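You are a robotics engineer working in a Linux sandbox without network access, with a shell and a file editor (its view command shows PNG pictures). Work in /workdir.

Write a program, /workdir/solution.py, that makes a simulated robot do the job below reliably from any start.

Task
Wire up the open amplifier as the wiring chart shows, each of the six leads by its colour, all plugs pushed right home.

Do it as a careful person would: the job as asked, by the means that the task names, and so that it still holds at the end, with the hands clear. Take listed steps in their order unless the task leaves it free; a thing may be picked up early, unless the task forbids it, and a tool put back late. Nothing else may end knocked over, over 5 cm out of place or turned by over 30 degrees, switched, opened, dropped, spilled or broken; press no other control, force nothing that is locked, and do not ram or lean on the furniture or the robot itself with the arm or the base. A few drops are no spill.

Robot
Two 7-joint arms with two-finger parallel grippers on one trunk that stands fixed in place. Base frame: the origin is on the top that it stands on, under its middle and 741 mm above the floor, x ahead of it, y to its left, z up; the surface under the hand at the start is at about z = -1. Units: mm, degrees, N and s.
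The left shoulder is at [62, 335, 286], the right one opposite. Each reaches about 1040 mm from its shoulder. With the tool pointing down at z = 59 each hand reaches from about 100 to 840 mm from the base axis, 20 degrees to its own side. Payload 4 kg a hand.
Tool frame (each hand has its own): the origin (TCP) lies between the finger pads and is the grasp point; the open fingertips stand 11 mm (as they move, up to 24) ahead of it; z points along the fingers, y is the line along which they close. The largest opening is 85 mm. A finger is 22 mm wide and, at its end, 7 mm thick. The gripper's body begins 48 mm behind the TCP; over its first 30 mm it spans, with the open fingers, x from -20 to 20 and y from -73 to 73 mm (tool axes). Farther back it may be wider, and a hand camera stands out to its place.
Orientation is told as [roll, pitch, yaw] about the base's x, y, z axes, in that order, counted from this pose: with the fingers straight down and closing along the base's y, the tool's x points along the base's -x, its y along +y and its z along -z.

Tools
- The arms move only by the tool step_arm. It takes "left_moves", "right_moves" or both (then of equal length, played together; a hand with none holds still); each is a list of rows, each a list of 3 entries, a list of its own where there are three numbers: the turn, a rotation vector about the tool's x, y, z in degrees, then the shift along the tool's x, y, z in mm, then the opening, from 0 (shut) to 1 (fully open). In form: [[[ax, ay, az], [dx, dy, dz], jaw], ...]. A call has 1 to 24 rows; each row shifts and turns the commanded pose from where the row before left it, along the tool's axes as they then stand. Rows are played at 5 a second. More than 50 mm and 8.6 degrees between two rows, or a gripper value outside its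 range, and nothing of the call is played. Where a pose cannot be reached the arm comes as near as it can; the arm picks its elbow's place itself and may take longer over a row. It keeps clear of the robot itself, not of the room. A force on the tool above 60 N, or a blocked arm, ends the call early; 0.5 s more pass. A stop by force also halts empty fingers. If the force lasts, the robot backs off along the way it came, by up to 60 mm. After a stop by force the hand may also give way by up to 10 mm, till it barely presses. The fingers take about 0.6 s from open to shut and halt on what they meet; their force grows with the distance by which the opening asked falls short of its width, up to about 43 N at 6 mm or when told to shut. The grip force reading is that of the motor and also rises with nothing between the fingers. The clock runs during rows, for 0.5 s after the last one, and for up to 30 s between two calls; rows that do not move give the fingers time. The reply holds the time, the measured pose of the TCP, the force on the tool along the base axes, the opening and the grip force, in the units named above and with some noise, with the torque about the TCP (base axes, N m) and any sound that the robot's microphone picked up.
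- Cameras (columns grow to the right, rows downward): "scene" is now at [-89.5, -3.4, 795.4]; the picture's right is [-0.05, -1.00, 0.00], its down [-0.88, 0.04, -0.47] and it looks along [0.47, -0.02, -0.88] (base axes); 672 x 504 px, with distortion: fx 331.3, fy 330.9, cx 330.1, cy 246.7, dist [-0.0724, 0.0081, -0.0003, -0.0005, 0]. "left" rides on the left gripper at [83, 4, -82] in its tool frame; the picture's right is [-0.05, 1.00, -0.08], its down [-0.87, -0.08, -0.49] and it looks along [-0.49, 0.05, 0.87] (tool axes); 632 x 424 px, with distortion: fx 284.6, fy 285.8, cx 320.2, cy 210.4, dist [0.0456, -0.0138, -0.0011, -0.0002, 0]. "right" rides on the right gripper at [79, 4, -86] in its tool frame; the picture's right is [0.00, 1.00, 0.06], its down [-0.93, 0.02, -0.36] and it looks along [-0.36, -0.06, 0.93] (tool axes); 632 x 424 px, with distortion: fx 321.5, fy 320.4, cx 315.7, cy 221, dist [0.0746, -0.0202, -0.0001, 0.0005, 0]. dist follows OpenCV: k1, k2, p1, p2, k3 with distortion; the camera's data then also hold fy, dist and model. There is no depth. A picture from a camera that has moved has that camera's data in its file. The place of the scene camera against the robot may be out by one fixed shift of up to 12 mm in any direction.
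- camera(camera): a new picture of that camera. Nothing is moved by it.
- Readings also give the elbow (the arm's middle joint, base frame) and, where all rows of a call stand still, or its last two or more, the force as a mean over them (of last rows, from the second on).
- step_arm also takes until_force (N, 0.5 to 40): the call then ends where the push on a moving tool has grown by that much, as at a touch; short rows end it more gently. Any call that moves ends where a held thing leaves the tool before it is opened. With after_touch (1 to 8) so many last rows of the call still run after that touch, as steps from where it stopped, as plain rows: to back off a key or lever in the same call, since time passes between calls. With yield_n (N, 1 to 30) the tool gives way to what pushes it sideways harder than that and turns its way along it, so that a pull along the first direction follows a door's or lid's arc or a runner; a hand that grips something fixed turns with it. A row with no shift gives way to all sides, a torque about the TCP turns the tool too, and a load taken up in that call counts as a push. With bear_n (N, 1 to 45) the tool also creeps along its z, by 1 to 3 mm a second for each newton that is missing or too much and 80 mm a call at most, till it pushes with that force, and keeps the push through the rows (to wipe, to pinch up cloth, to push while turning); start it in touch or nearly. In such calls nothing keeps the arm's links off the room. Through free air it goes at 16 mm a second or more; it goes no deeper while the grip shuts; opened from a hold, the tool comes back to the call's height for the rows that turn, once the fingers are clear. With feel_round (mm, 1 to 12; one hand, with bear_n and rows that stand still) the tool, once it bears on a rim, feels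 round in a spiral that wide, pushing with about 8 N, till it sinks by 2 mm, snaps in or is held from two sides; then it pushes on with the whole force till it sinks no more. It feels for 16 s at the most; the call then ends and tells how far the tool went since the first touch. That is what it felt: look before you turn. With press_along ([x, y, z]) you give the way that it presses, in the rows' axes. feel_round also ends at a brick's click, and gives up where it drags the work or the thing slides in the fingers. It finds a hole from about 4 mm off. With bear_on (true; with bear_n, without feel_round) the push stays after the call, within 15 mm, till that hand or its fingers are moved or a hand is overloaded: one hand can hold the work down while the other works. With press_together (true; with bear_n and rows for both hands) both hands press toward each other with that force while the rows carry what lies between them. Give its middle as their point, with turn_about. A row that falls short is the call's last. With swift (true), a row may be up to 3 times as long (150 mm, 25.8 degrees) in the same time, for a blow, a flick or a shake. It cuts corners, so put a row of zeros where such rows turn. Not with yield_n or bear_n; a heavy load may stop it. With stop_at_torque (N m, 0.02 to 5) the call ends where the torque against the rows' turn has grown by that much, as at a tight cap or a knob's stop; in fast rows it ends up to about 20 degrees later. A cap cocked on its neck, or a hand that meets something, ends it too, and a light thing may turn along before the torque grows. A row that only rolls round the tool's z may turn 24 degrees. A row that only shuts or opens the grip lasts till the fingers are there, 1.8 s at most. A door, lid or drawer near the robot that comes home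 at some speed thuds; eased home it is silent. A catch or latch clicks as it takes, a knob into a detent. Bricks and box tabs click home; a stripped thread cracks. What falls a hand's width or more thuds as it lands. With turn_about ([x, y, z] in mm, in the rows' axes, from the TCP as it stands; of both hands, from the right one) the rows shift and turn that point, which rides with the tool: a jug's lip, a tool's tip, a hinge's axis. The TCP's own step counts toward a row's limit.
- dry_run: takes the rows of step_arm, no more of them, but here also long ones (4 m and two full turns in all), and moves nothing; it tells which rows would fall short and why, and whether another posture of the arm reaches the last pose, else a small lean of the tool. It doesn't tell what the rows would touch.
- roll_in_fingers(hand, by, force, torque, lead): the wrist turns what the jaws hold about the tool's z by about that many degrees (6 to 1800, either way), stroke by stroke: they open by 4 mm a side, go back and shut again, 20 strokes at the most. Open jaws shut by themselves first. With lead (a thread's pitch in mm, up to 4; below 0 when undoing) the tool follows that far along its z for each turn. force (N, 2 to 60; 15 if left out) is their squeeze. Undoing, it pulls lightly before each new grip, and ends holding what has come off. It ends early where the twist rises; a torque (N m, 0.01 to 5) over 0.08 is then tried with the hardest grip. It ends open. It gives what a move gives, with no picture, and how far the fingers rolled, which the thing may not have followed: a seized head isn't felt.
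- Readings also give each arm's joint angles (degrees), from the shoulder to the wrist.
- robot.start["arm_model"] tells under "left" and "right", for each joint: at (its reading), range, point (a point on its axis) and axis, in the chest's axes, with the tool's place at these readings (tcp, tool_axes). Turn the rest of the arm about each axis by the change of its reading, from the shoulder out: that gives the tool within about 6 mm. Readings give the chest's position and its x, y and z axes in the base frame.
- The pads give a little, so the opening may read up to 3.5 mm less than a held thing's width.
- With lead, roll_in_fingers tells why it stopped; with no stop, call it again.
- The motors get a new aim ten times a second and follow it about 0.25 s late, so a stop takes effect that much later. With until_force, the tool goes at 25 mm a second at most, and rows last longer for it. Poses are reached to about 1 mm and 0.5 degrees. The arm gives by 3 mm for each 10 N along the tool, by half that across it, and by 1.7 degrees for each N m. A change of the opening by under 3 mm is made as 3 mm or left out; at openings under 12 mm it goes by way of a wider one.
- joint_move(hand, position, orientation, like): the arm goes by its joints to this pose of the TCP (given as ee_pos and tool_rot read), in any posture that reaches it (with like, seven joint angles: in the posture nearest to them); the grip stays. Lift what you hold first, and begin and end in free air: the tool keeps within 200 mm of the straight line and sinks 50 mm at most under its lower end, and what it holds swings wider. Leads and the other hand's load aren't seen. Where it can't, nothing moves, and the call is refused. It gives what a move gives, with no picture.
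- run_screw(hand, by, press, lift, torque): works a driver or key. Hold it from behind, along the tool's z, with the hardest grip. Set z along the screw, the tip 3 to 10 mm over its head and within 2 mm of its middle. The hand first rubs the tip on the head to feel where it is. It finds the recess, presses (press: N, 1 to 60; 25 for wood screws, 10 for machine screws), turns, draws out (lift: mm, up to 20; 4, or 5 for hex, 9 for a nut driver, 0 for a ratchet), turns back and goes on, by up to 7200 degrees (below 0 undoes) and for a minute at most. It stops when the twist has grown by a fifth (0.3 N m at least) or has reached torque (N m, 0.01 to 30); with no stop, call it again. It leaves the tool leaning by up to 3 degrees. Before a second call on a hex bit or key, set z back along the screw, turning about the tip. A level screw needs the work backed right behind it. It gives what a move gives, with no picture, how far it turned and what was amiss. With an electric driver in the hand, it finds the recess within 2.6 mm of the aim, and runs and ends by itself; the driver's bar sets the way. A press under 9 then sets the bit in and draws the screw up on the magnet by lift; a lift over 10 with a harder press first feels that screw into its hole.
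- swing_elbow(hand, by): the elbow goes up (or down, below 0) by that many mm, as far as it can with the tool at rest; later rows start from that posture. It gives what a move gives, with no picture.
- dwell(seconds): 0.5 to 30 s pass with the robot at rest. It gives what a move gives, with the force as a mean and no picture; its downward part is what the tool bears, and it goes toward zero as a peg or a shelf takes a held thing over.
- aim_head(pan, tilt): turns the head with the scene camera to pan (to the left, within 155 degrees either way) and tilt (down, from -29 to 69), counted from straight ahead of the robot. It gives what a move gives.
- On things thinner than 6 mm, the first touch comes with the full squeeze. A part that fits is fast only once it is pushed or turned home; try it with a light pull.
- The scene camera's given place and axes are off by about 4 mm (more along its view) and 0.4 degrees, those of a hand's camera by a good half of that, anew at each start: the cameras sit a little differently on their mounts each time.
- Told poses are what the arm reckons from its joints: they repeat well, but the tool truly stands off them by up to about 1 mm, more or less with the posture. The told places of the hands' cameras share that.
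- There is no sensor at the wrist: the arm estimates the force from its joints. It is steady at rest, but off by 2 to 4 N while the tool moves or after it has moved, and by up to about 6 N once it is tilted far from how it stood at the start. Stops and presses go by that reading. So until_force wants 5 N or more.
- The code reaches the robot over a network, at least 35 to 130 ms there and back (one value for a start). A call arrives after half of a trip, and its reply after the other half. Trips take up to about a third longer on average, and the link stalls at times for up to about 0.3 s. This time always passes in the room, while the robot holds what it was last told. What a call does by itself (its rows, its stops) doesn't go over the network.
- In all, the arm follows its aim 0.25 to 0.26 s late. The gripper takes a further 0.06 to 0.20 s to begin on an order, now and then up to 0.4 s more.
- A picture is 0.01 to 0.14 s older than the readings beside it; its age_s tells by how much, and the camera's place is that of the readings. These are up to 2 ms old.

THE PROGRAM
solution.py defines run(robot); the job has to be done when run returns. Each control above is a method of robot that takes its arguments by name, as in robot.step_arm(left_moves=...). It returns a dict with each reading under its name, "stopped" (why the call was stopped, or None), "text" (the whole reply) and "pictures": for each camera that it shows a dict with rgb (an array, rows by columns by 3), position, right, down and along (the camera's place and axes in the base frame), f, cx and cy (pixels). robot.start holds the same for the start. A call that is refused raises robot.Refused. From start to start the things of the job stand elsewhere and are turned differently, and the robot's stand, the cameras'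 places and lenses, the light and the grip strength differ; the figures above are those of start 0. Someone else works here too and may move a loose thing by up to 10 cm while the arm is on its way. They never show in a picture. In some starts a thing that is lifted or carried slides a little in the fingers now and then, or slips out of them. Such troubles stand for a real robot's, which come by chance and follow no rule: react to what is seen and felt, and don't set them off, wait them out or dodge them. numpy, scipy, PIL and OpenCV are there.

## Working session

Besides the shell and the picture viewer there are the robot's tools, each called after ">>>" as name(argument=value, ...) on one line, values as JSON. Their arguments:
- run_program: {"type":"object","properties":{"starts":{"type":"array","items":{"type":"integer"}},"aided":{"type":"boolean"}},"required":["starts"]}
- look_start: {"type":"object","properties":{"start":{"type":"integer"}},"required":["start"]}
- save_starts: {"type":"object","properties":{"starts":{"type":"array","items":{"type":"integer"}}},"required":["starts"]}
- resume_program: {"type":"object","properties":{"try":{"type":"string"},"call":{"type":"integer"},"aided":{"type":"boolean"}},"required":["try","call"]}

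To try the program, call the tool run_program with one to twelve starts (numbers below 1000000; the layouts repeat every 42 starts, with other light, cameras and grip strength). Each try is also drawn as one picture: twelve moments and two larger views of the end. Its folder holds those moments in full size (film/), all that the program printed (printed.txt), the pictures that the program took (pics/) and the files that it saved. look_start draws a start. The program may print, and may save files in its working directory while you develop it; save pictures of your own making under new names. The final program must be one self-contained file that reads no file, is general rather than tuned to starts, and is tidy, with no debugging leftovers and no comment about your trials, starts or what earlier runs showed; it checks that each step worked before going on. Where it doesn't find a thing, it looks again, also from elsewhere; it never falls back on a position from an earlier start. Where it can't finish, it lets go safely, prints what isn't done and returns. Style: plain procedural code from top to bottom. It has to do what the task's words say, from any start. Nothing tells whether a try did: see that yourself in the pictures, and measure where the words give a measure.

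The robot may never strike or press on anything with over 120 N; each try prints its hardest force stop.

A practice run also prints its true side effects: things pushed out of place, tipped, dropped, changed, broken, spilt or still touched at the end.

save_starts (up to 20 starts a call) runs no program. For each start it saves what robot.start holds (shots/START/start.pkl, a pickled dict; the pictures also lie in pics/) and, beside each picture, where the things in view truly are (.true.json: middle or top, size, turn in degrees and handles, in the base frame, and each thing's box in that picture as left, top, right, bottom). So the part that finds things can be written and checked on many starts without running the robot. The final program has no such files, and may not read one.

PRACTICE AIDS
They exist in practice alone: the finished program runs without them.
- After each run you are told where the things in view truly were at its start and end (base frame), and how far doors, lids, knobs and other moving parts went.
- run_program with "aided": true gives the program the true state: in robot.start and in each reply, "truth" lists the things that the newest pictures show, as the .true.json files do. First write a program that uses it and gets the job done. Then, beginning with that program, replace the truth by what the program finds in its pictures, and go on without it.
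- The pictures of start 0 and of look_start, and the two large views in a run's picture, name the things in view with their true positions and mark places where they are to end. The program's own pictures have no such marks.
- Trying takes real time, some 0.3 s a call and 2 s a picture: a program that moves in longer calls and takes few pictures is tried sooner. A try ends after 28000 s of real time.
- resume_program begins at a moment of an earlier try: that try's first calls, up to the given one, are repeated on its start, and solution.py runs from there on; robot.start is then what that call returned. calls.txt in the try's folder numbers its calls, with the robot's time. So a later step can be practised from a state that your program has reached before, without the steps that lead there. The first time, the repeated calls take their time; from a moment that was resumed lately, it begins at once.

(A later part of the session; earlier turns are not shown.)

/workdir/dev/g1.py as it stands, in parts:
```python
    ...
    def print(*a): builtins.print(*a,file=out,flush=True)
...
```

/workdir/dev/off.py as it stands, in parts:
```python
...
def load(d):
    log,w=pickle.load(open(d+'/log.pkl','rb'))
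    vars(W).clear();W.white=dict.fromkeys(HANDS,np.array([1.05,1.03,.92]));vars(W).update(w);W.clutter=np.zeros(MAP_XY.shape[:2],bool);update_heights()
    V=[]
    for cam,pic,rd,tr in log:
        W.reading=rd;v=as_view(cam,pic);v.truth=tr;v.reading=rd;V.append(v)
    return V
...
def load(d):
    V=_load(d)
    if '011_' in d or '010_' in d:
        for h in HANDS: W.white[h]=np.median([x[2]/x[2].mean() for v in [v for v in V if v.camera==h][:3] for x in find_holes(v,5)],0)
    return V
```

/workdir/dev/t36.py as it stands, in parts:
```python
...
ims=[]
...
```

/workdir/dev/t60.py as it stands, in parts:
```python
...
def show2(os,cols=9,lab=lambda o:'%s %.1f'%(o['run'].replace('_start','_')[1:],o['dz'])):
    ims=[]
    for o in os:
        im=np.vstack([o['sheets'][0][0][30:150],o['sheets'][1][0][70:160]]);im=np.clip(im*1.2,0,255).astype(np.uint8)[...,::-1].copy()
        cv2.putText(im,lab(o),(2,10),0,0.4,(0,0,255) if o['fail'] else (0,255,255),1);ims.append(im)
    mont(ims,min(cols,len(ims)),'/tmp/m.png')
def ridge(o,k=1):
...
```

View /tmp/a.png

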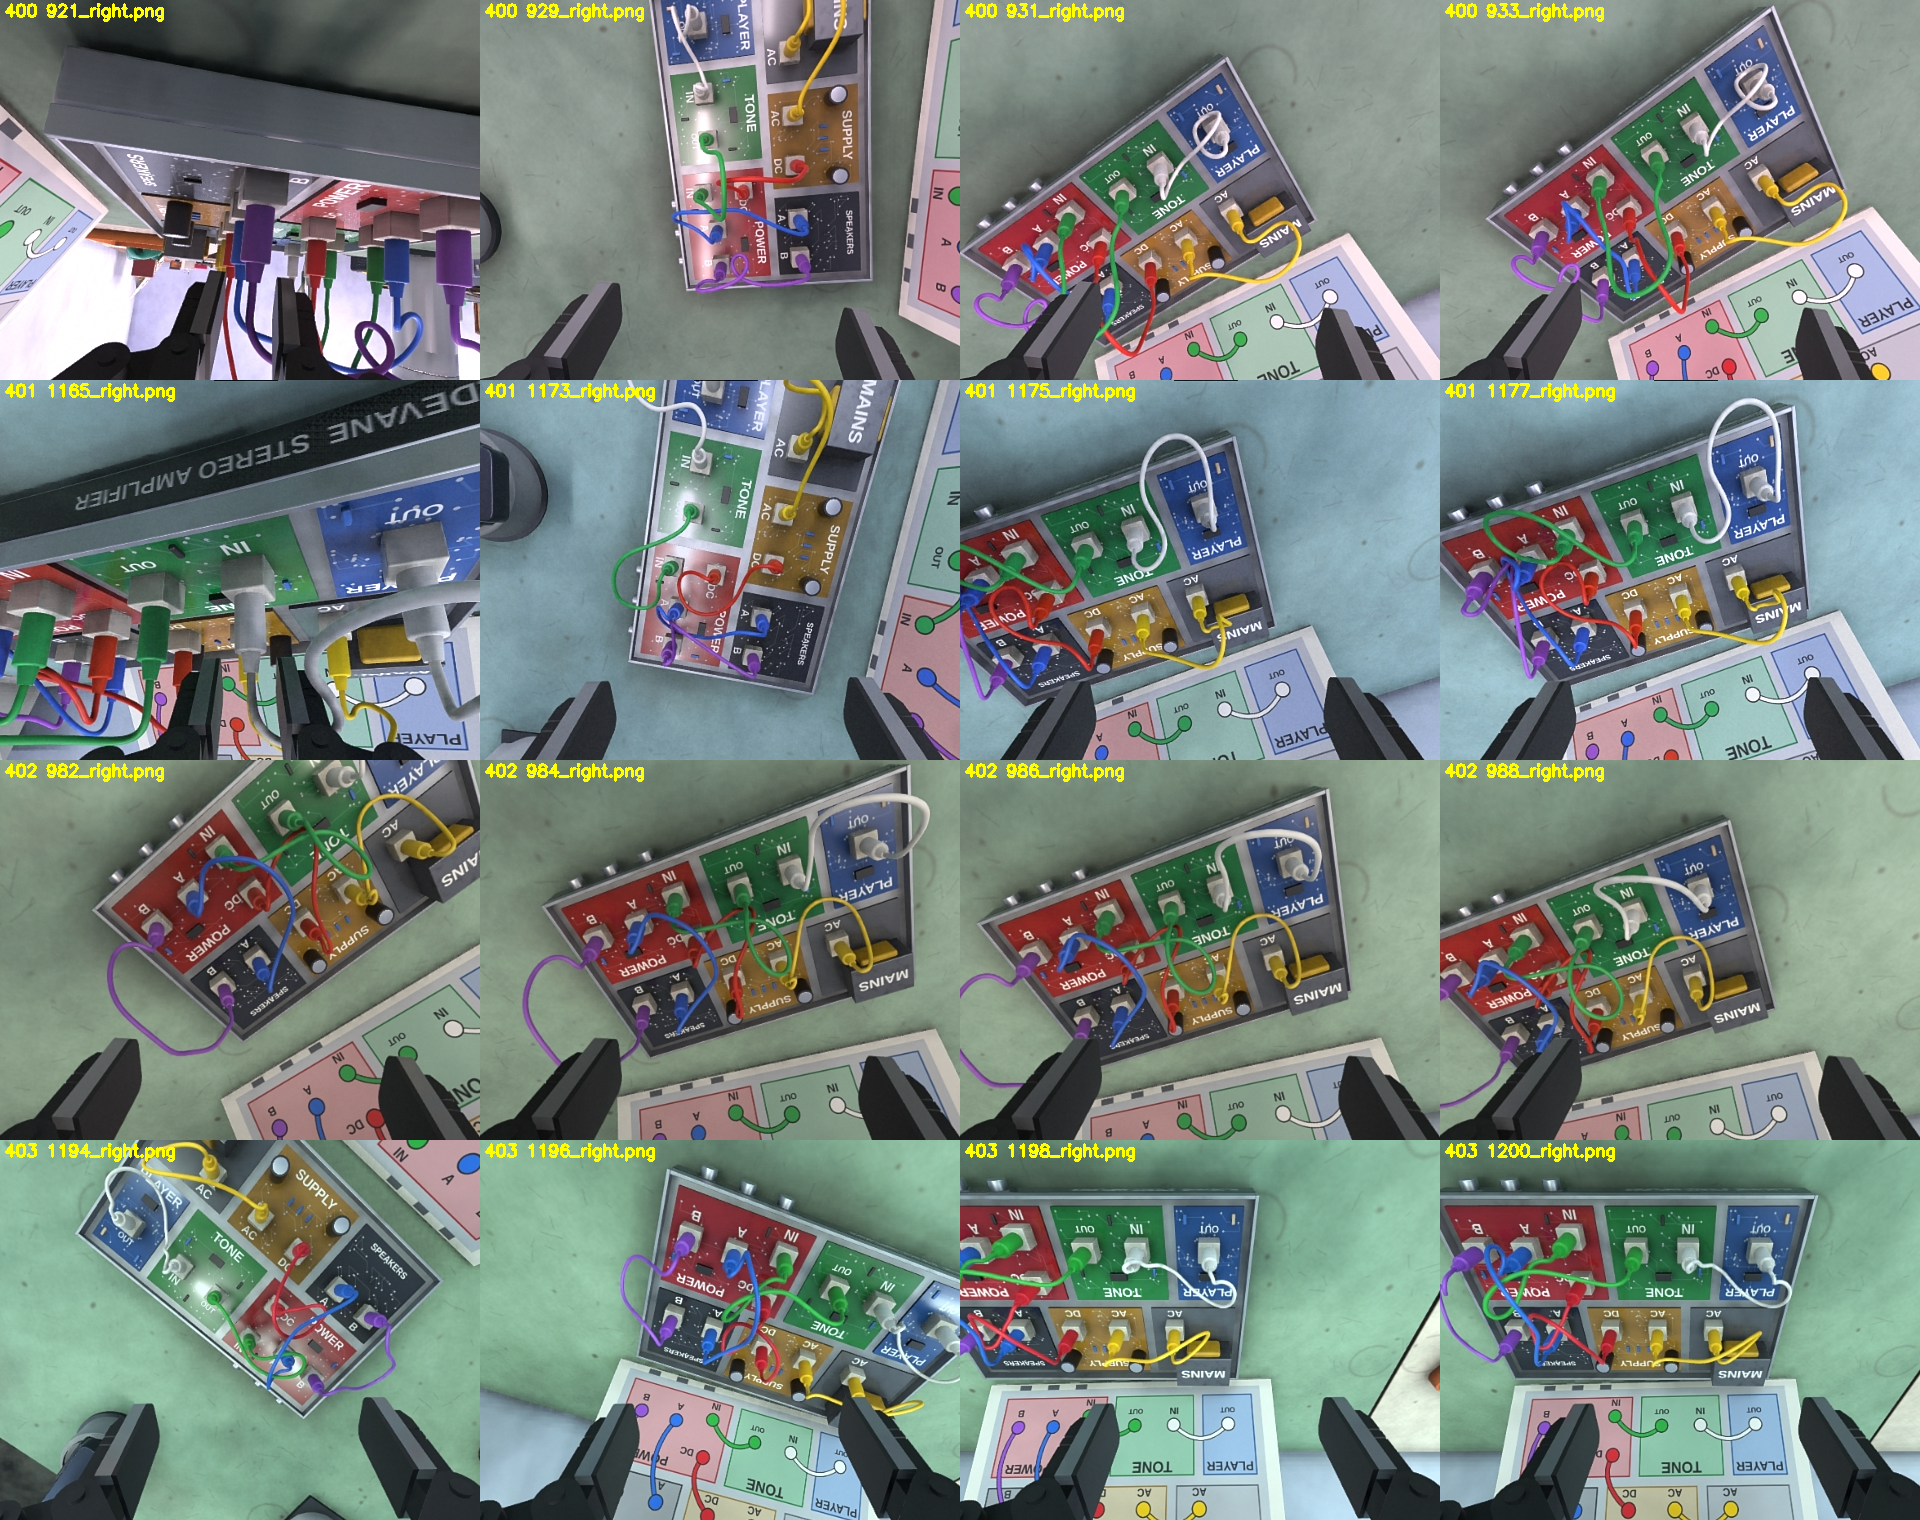

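View /tmp/b.png

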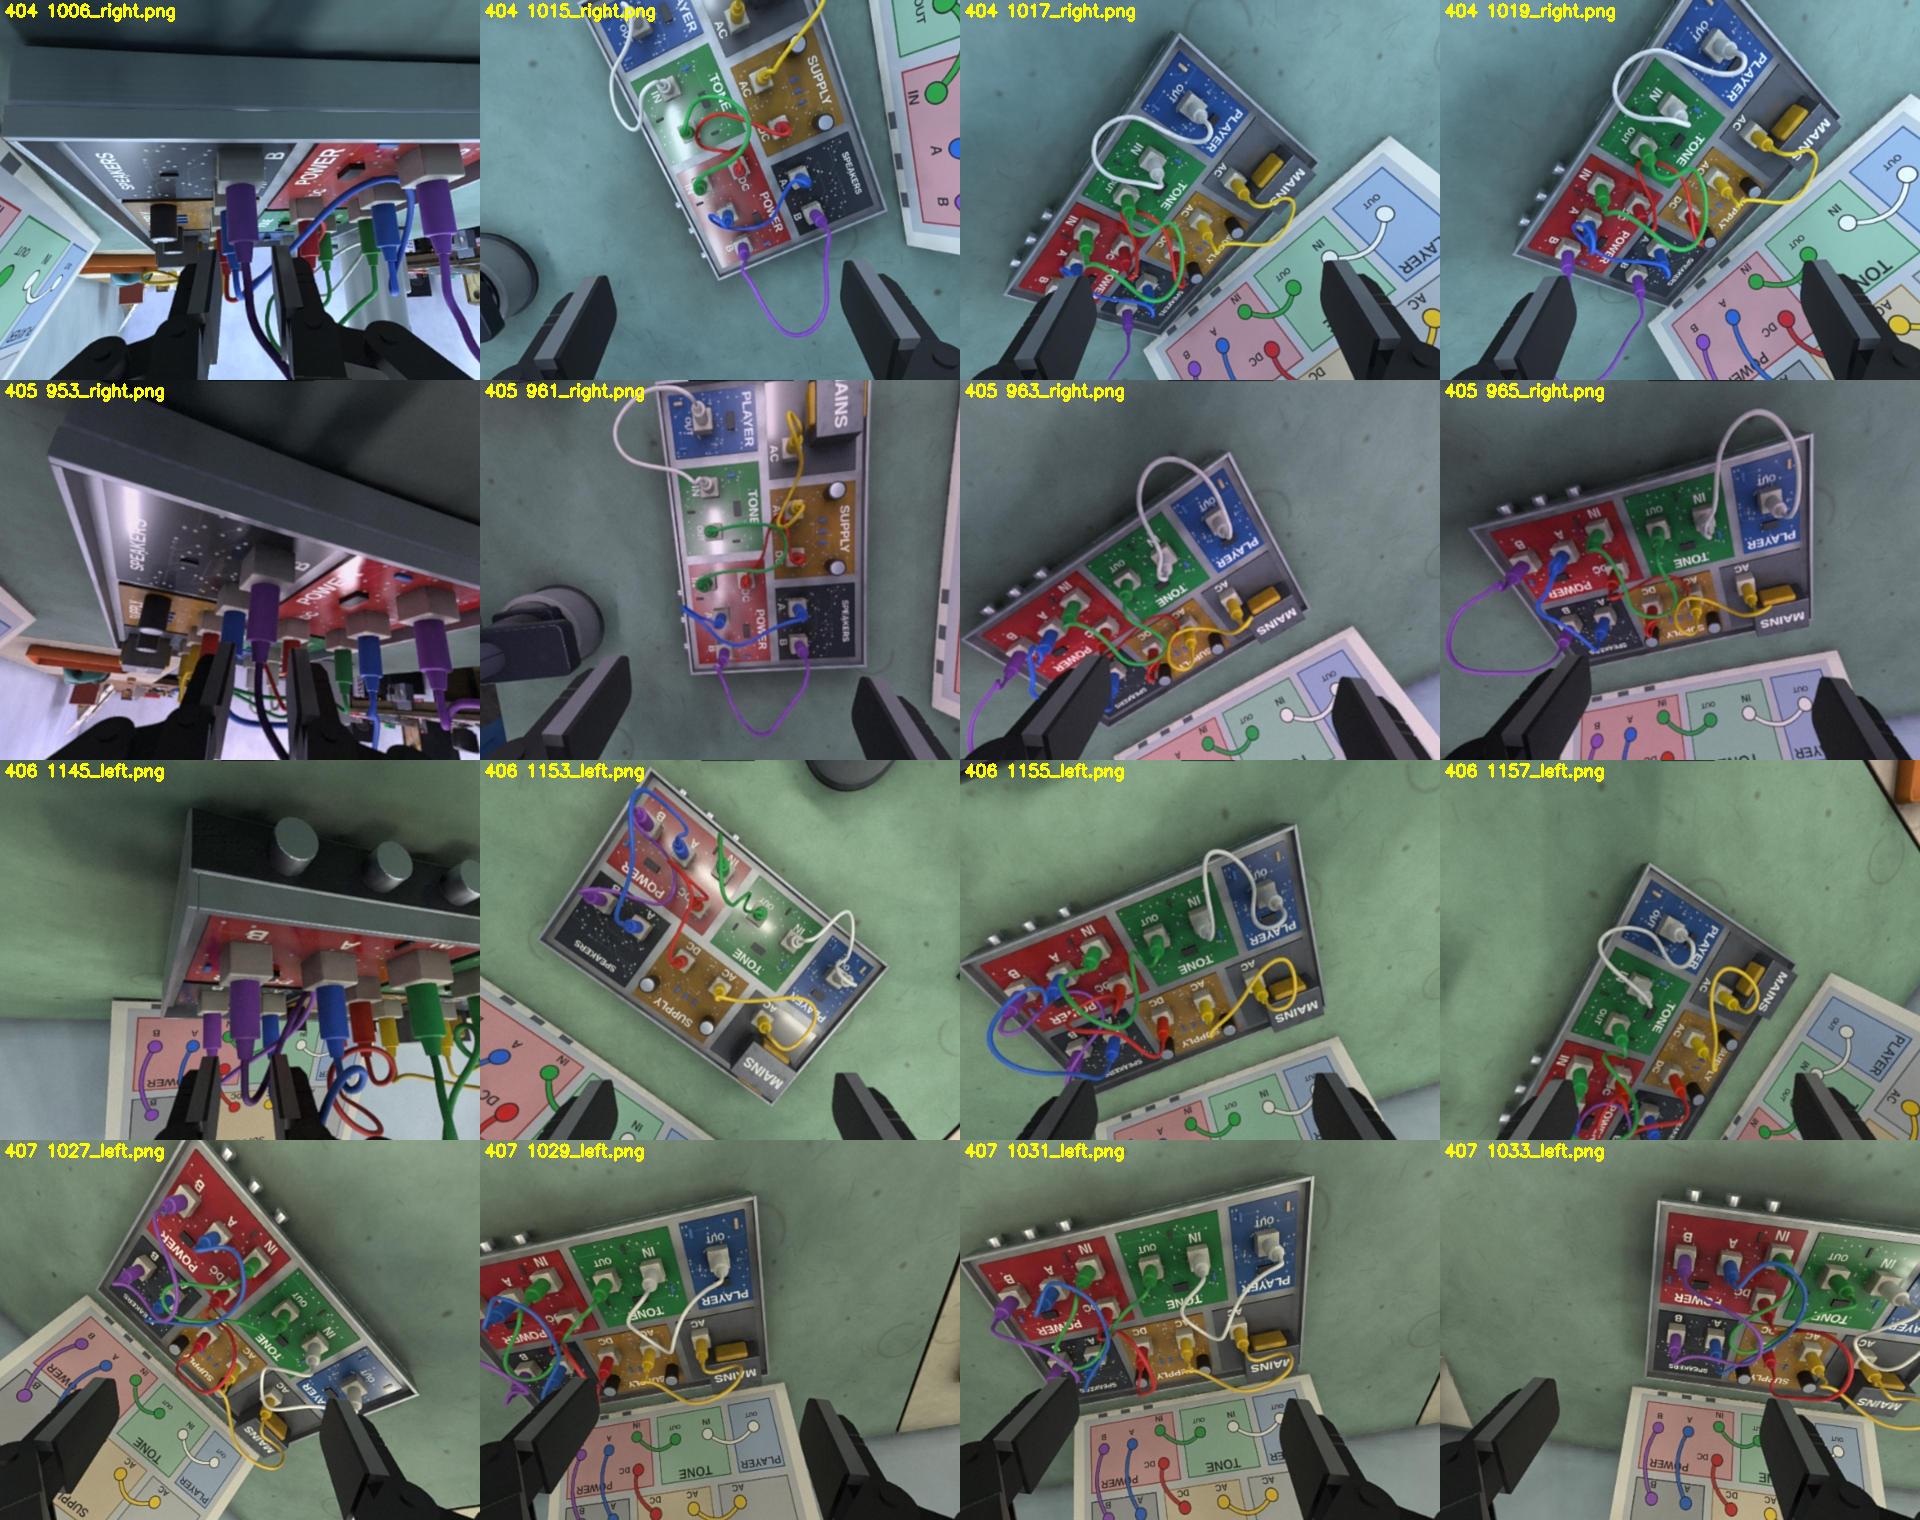

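View /tmp/c.png

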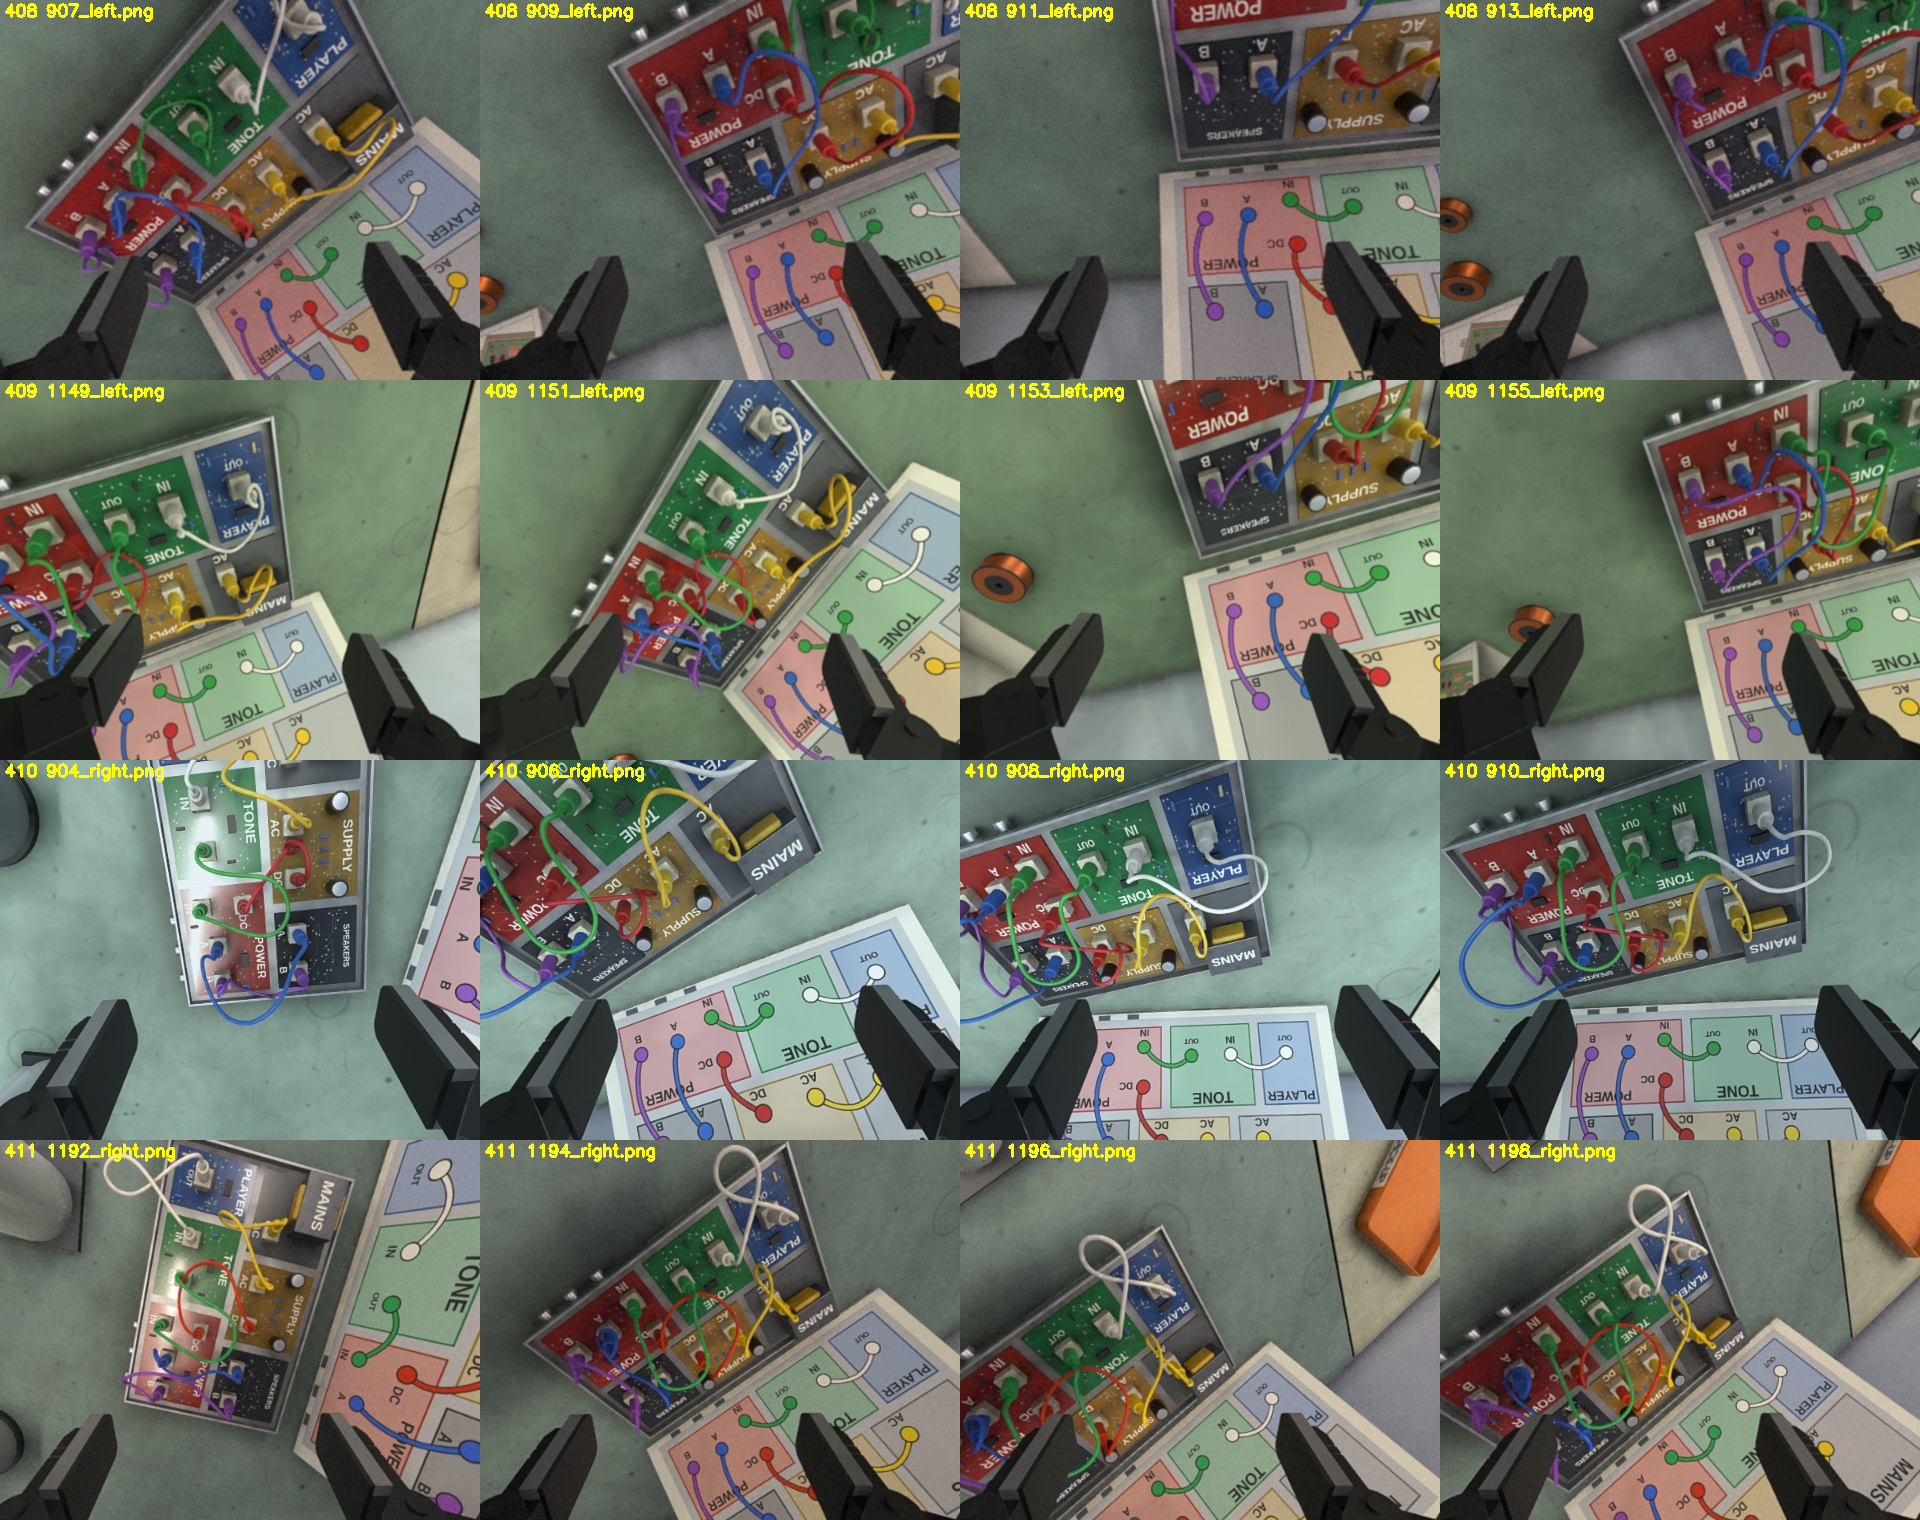

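```bash
cd /workdir; cat > dev/gaps.py <<'E'
import sys,glob,cv2,numpy as np,os,json
rows=[]
for d in sys.argv[2:]:
    fs=sorted(glob.glob('runs/%s/pics/*.png'%d),key=lambda f:int(os.path.basename(f).split('_')[0]))
    ns=[int(os.path.basename(f).split('_')[0]) for f in fs];js=[json.load(open(f[:-4]+'.json')) for f in fs]
    low=[j['along'][2]>-0.56 and j['position'][2]<210 for j in js]
    s='';ims=[]
    for i,f in enumerate(fs):
        if low[i] and low[i-1] and ns[i]-ns[i-1]>15:
            s+='G';im=cv2.resize(cv2.imread(f)[150:270,270:360],None,fx=1.5,fy=1.5,interpolation=cv2.INTER_CUBIC)[::-1,::-1].copy()
            cv2.putText(im,d[-3:]+' %d'%ns[i],(2,12),0,0.45,(0,255,255),1);ims.append(im)
        else: s+='s' if low[i] else 'p' if js[i]['position'][2]<190 else '.'
    print(d,len(ims),s)
    rows.append(np.hstack((ims+[np.zeros_like(ims[0])]*15)[:15]))
cv2.imwrite(sys.argv[1],np.vstack(rows))
E
python dev/gaps.py /tmp/a.png 042_start40{0..5}; python dev/gaps.py /tmp/b.png 042_start40{6..9} 042_start41{0,1}
```

```text
042_start400 12 .................pppssG..p.ssG.........ppssG..pp.ssG..ppssG....p.ssG......p.ssG..pp.pp.p.ssG....p.pssG..p.ssG...p.ssG..p.ssG...
042_start401 13 ...................ssG..pp..p.pp.psssG..p.ssG......pp.p.ssG......pp.p.ssG..pp.ppssG....ssG..pppssG...pp..p.ssG..p.ssG..pp.......p....ssG......pp.p.ssG..p.ssG...
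042_start402 12 .................ppssG....ssG......pp.ppssG.......ppssG............pppssG....p.ssG....ppssG..p.ssG..ppssG....ssG..ppp.pppssG..p.ssG.....
042_start403 13 .................pp.ppssG..p.ssG.......pp...pssG......p.ssG.......ppssG..p.ssG..ppssG...p.ssG...p.ssG....ssG........ppssG..........ss..........sssG....p.ss........ssG....
042_start404 12 .................pp...ppssG..p.ssG.......pp......pp.pppssG......p.ssG..ppssG..p.ssG..pp.ppssG..p.ssG..ppssG...pp..p.ssG..p.ssG..p.ssG...
042_start405 12 ................ppssG...p.ssG......pp.pppssG.......p.ssG..ppssG....ssG..ppssGs...p....p.ssG..ppssG...p.p.ssG.........p.ssG...pp..p.ssG...
042_start406 10 .................pp.ssG..p.ssG......pp.pp.ssG........ssG..ppsps...pp.pp.p.......pspp...p..p......ssG...pppppp..p.ssG.....p.ssG...p.ssG.............p.ssG.....p.ssG...
042_start407 12 .................ppssG..p.ssG......pp.pp......ppssG......p...p.ssG..ppssG..ppssG......pppssG...pp..pp.p.ssG..pppssG...p.ssG...p.ssG..pp.ssG......
042_start408 12 .................pp.ssG..p.ssG......ppp.p.ssG......p.ssG....ssG..p.ssG......p.ssG...p.ssG..p.ssG..p.ssG..p.ssG..p.ssG........
042_start409 13 ..................pp.p.ssG..psssG..p.ssG........ssG.......p.ssG....ssG..p.ss.......p.ssG.....pp.ssG.................ssG..p..pppssG...p.ssG..s.ssG..p.ssG.....
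042_start410 12 .................pp..pssG..pp.p.ssG..p.ssG..p.ssG......pp.ppssG.......p.ssG..ppssG..p.ssG...pppssG..p.ssG..p.ssG...p.ssG....
042_start411 13 ................pp.ppssG.....ssG....ppssG...p.ssG..ppssG..pp.ppssG..pppss..ppss..ppssG...psssGss.....pppssG..ppssG...pp.p.ssG..ppssG...p.ssG....
```

View /tmp/a.png

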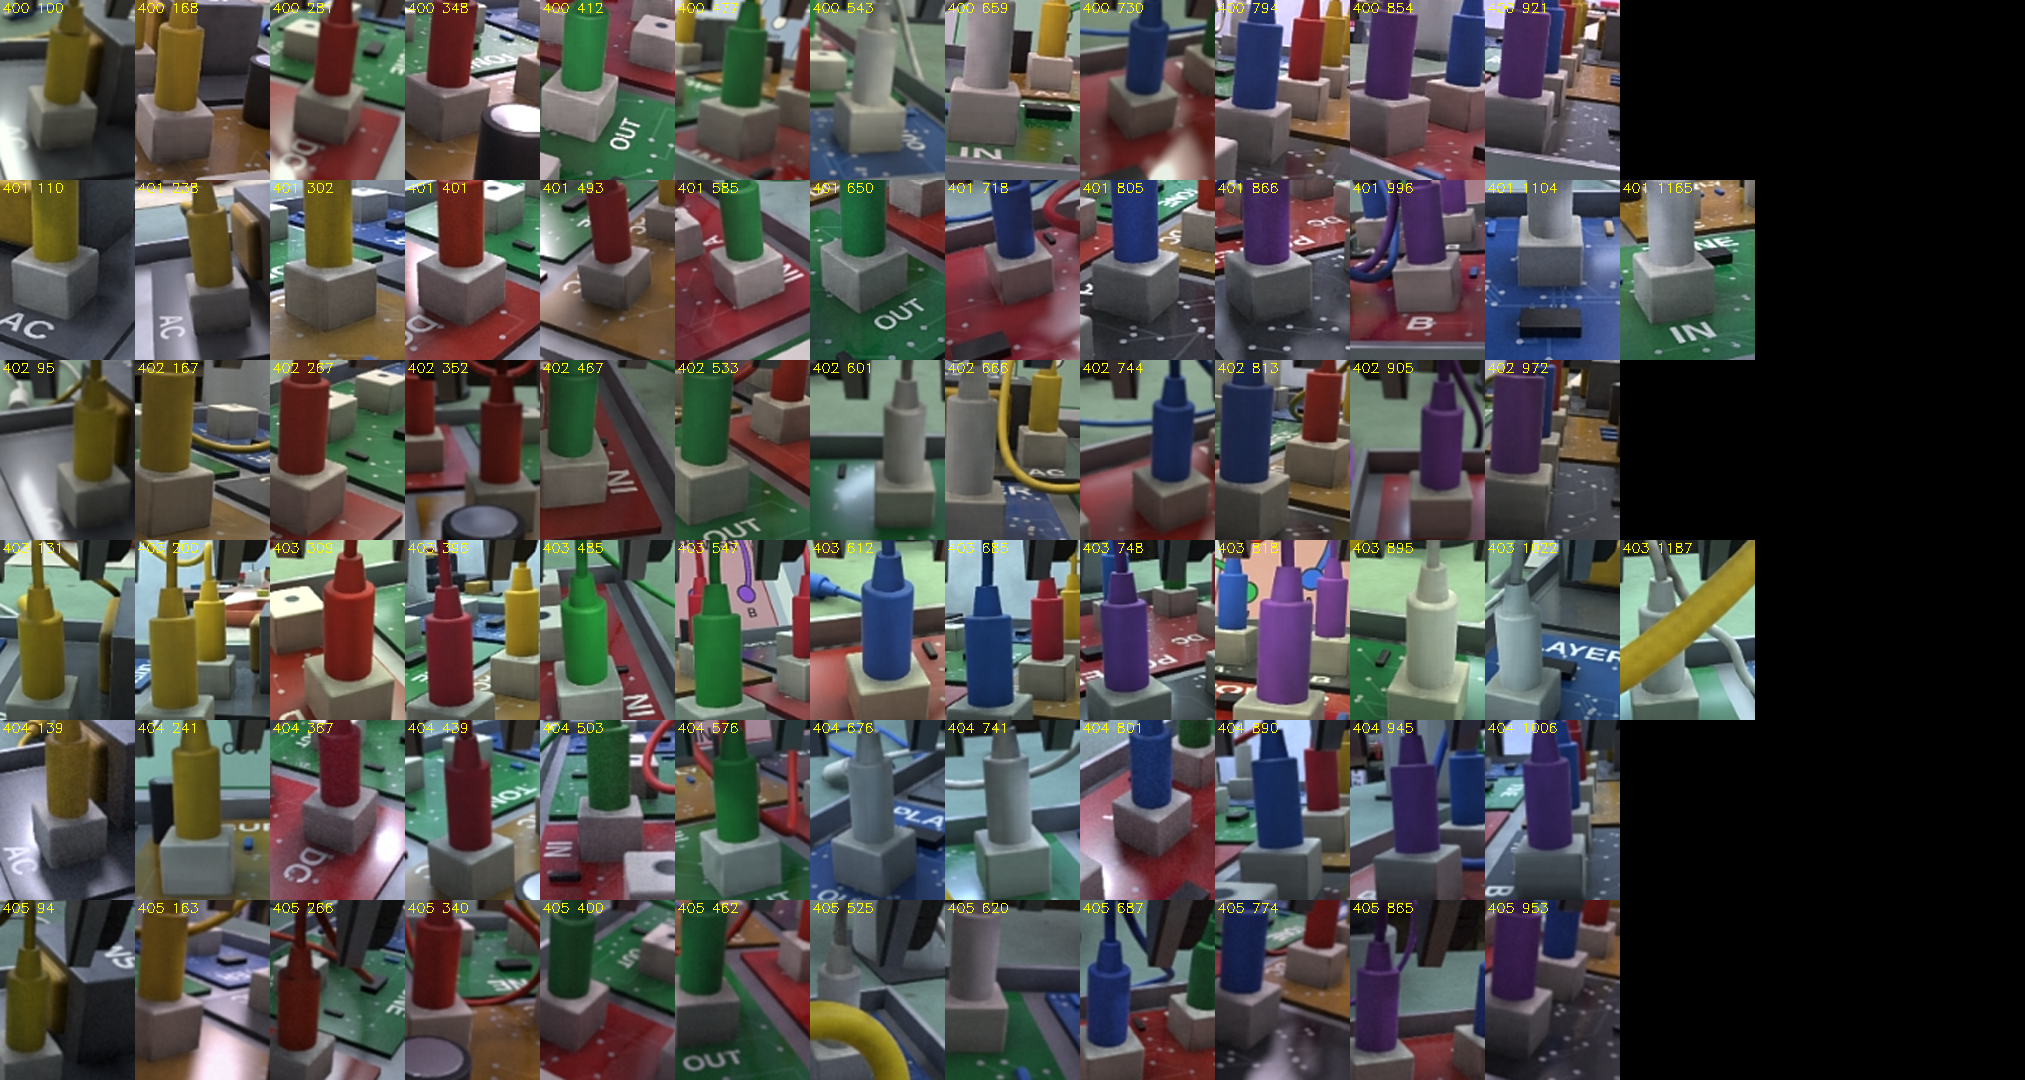

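View /tmp/b.png

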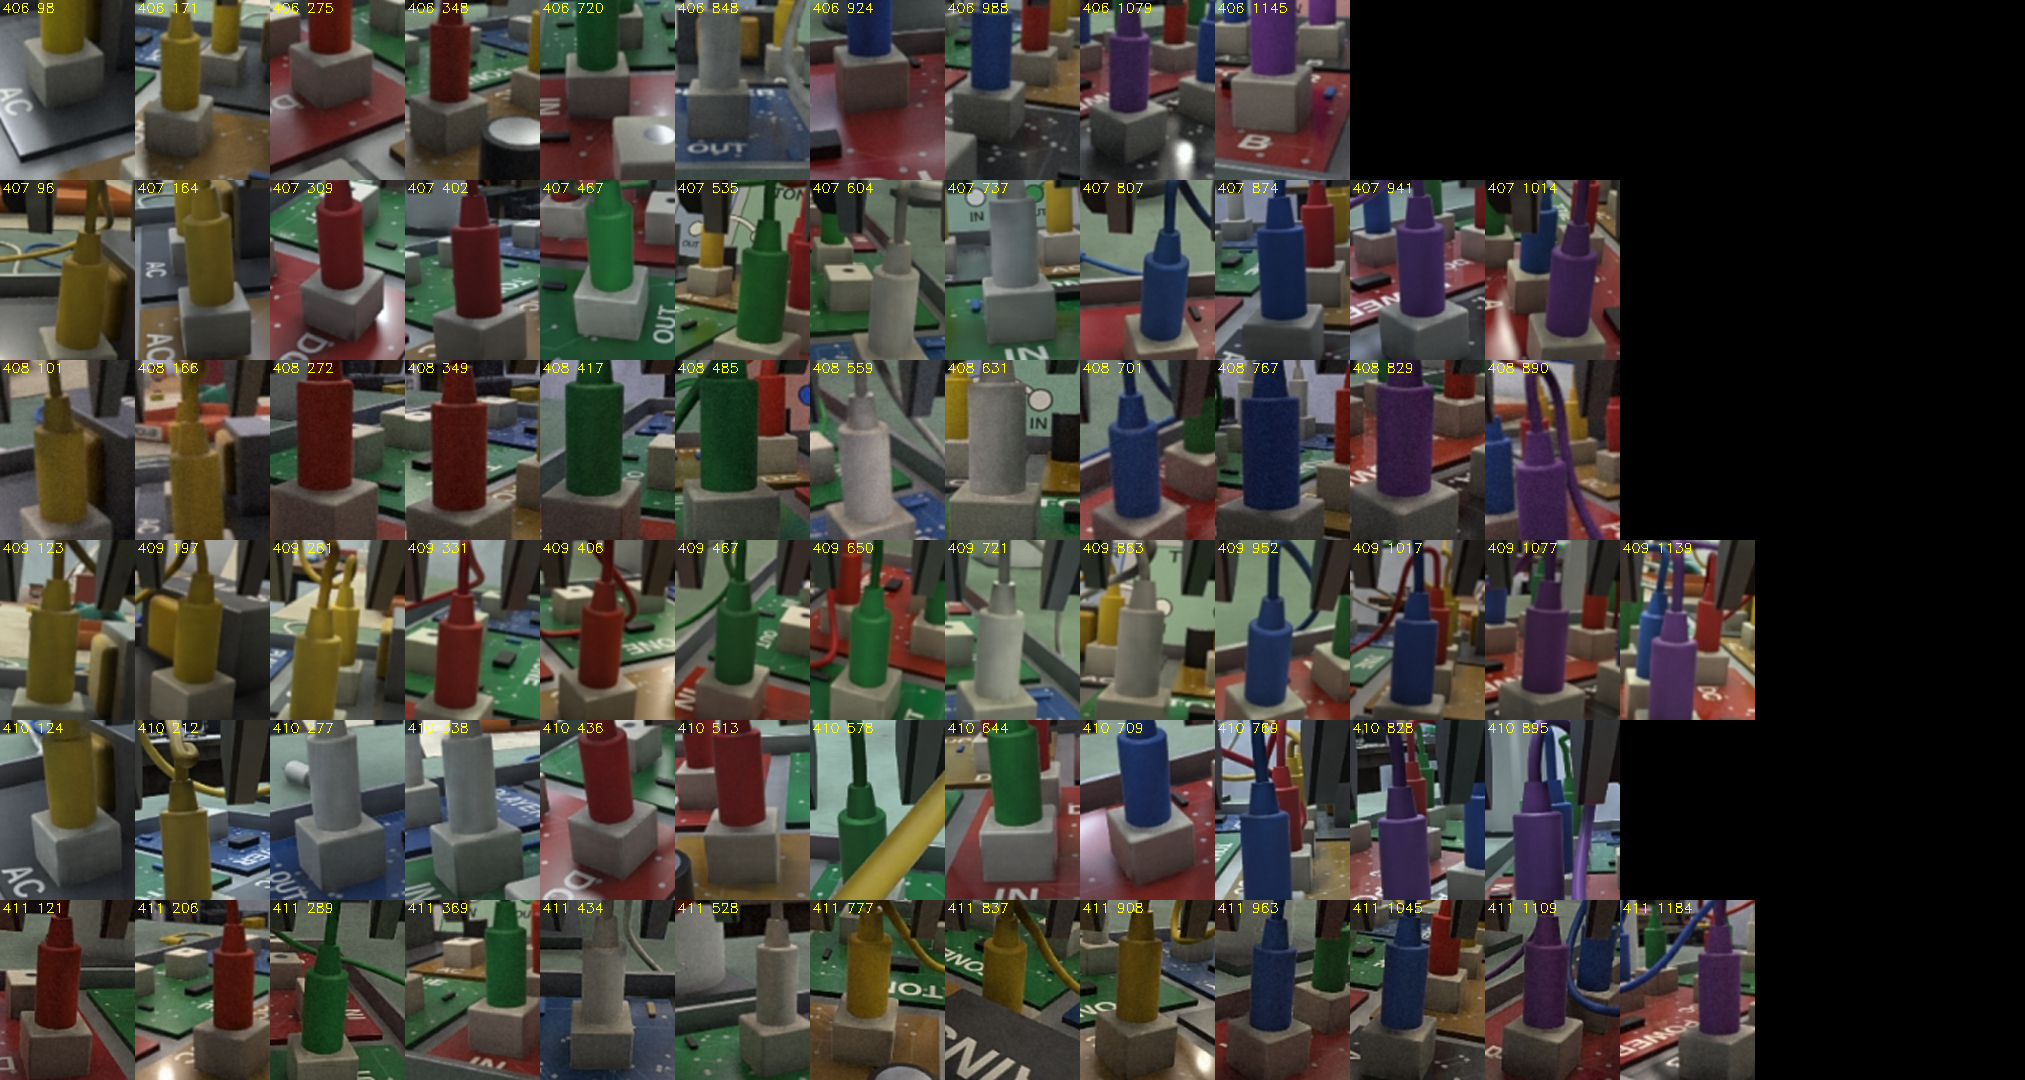

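```bash
cd /workdir; cat > dev/show.py <<'E'
import sys,glob,cv2,numpy as np,os
sc=float(sys.argv[1]);ims=[]
for a in sys.argv[2:]:
    d,r=a.split(':');lo,hi=(r.split('-')*2)[:2]
    for f in sorted(glob.glob('runs/%s/pics/*.png'%d),key=lambda f:int(os.path.basename(f).split('_')[0])):
        n=int(os.path.basename(f).split('_')[0])
        if int(lo)<=n<=int(hi):
            im=cv2.resize(cv2.imread(f),None,fx=sc,fy=sc,interpolation=cv2.INTER_AREA);cv2.putText(im,d[-3:]+' '+os.path.basename(f)[:-4],(3,14),0,0.5,(0,255,255),2);ims.append(im)
k=1900//ims[0].shape[1];ims+=[np.zeros_like(ims[0])]*(-len(ims)%k)
cv2.imwrite('/tmp/m.png',np.vstack([np.hstack(ims[i:i+k]) for i in range(0,len(ims),k)]))
E
python dev/show.py 0.75 042_start408:890 042_start409:1139 042_start410:828 042_start410:895; cp /tmp/m.png /tmp/a.png; python dev/show.py 0.375 042_start403:890-1190 042_start411:540-910
```

```text
(no output)
```

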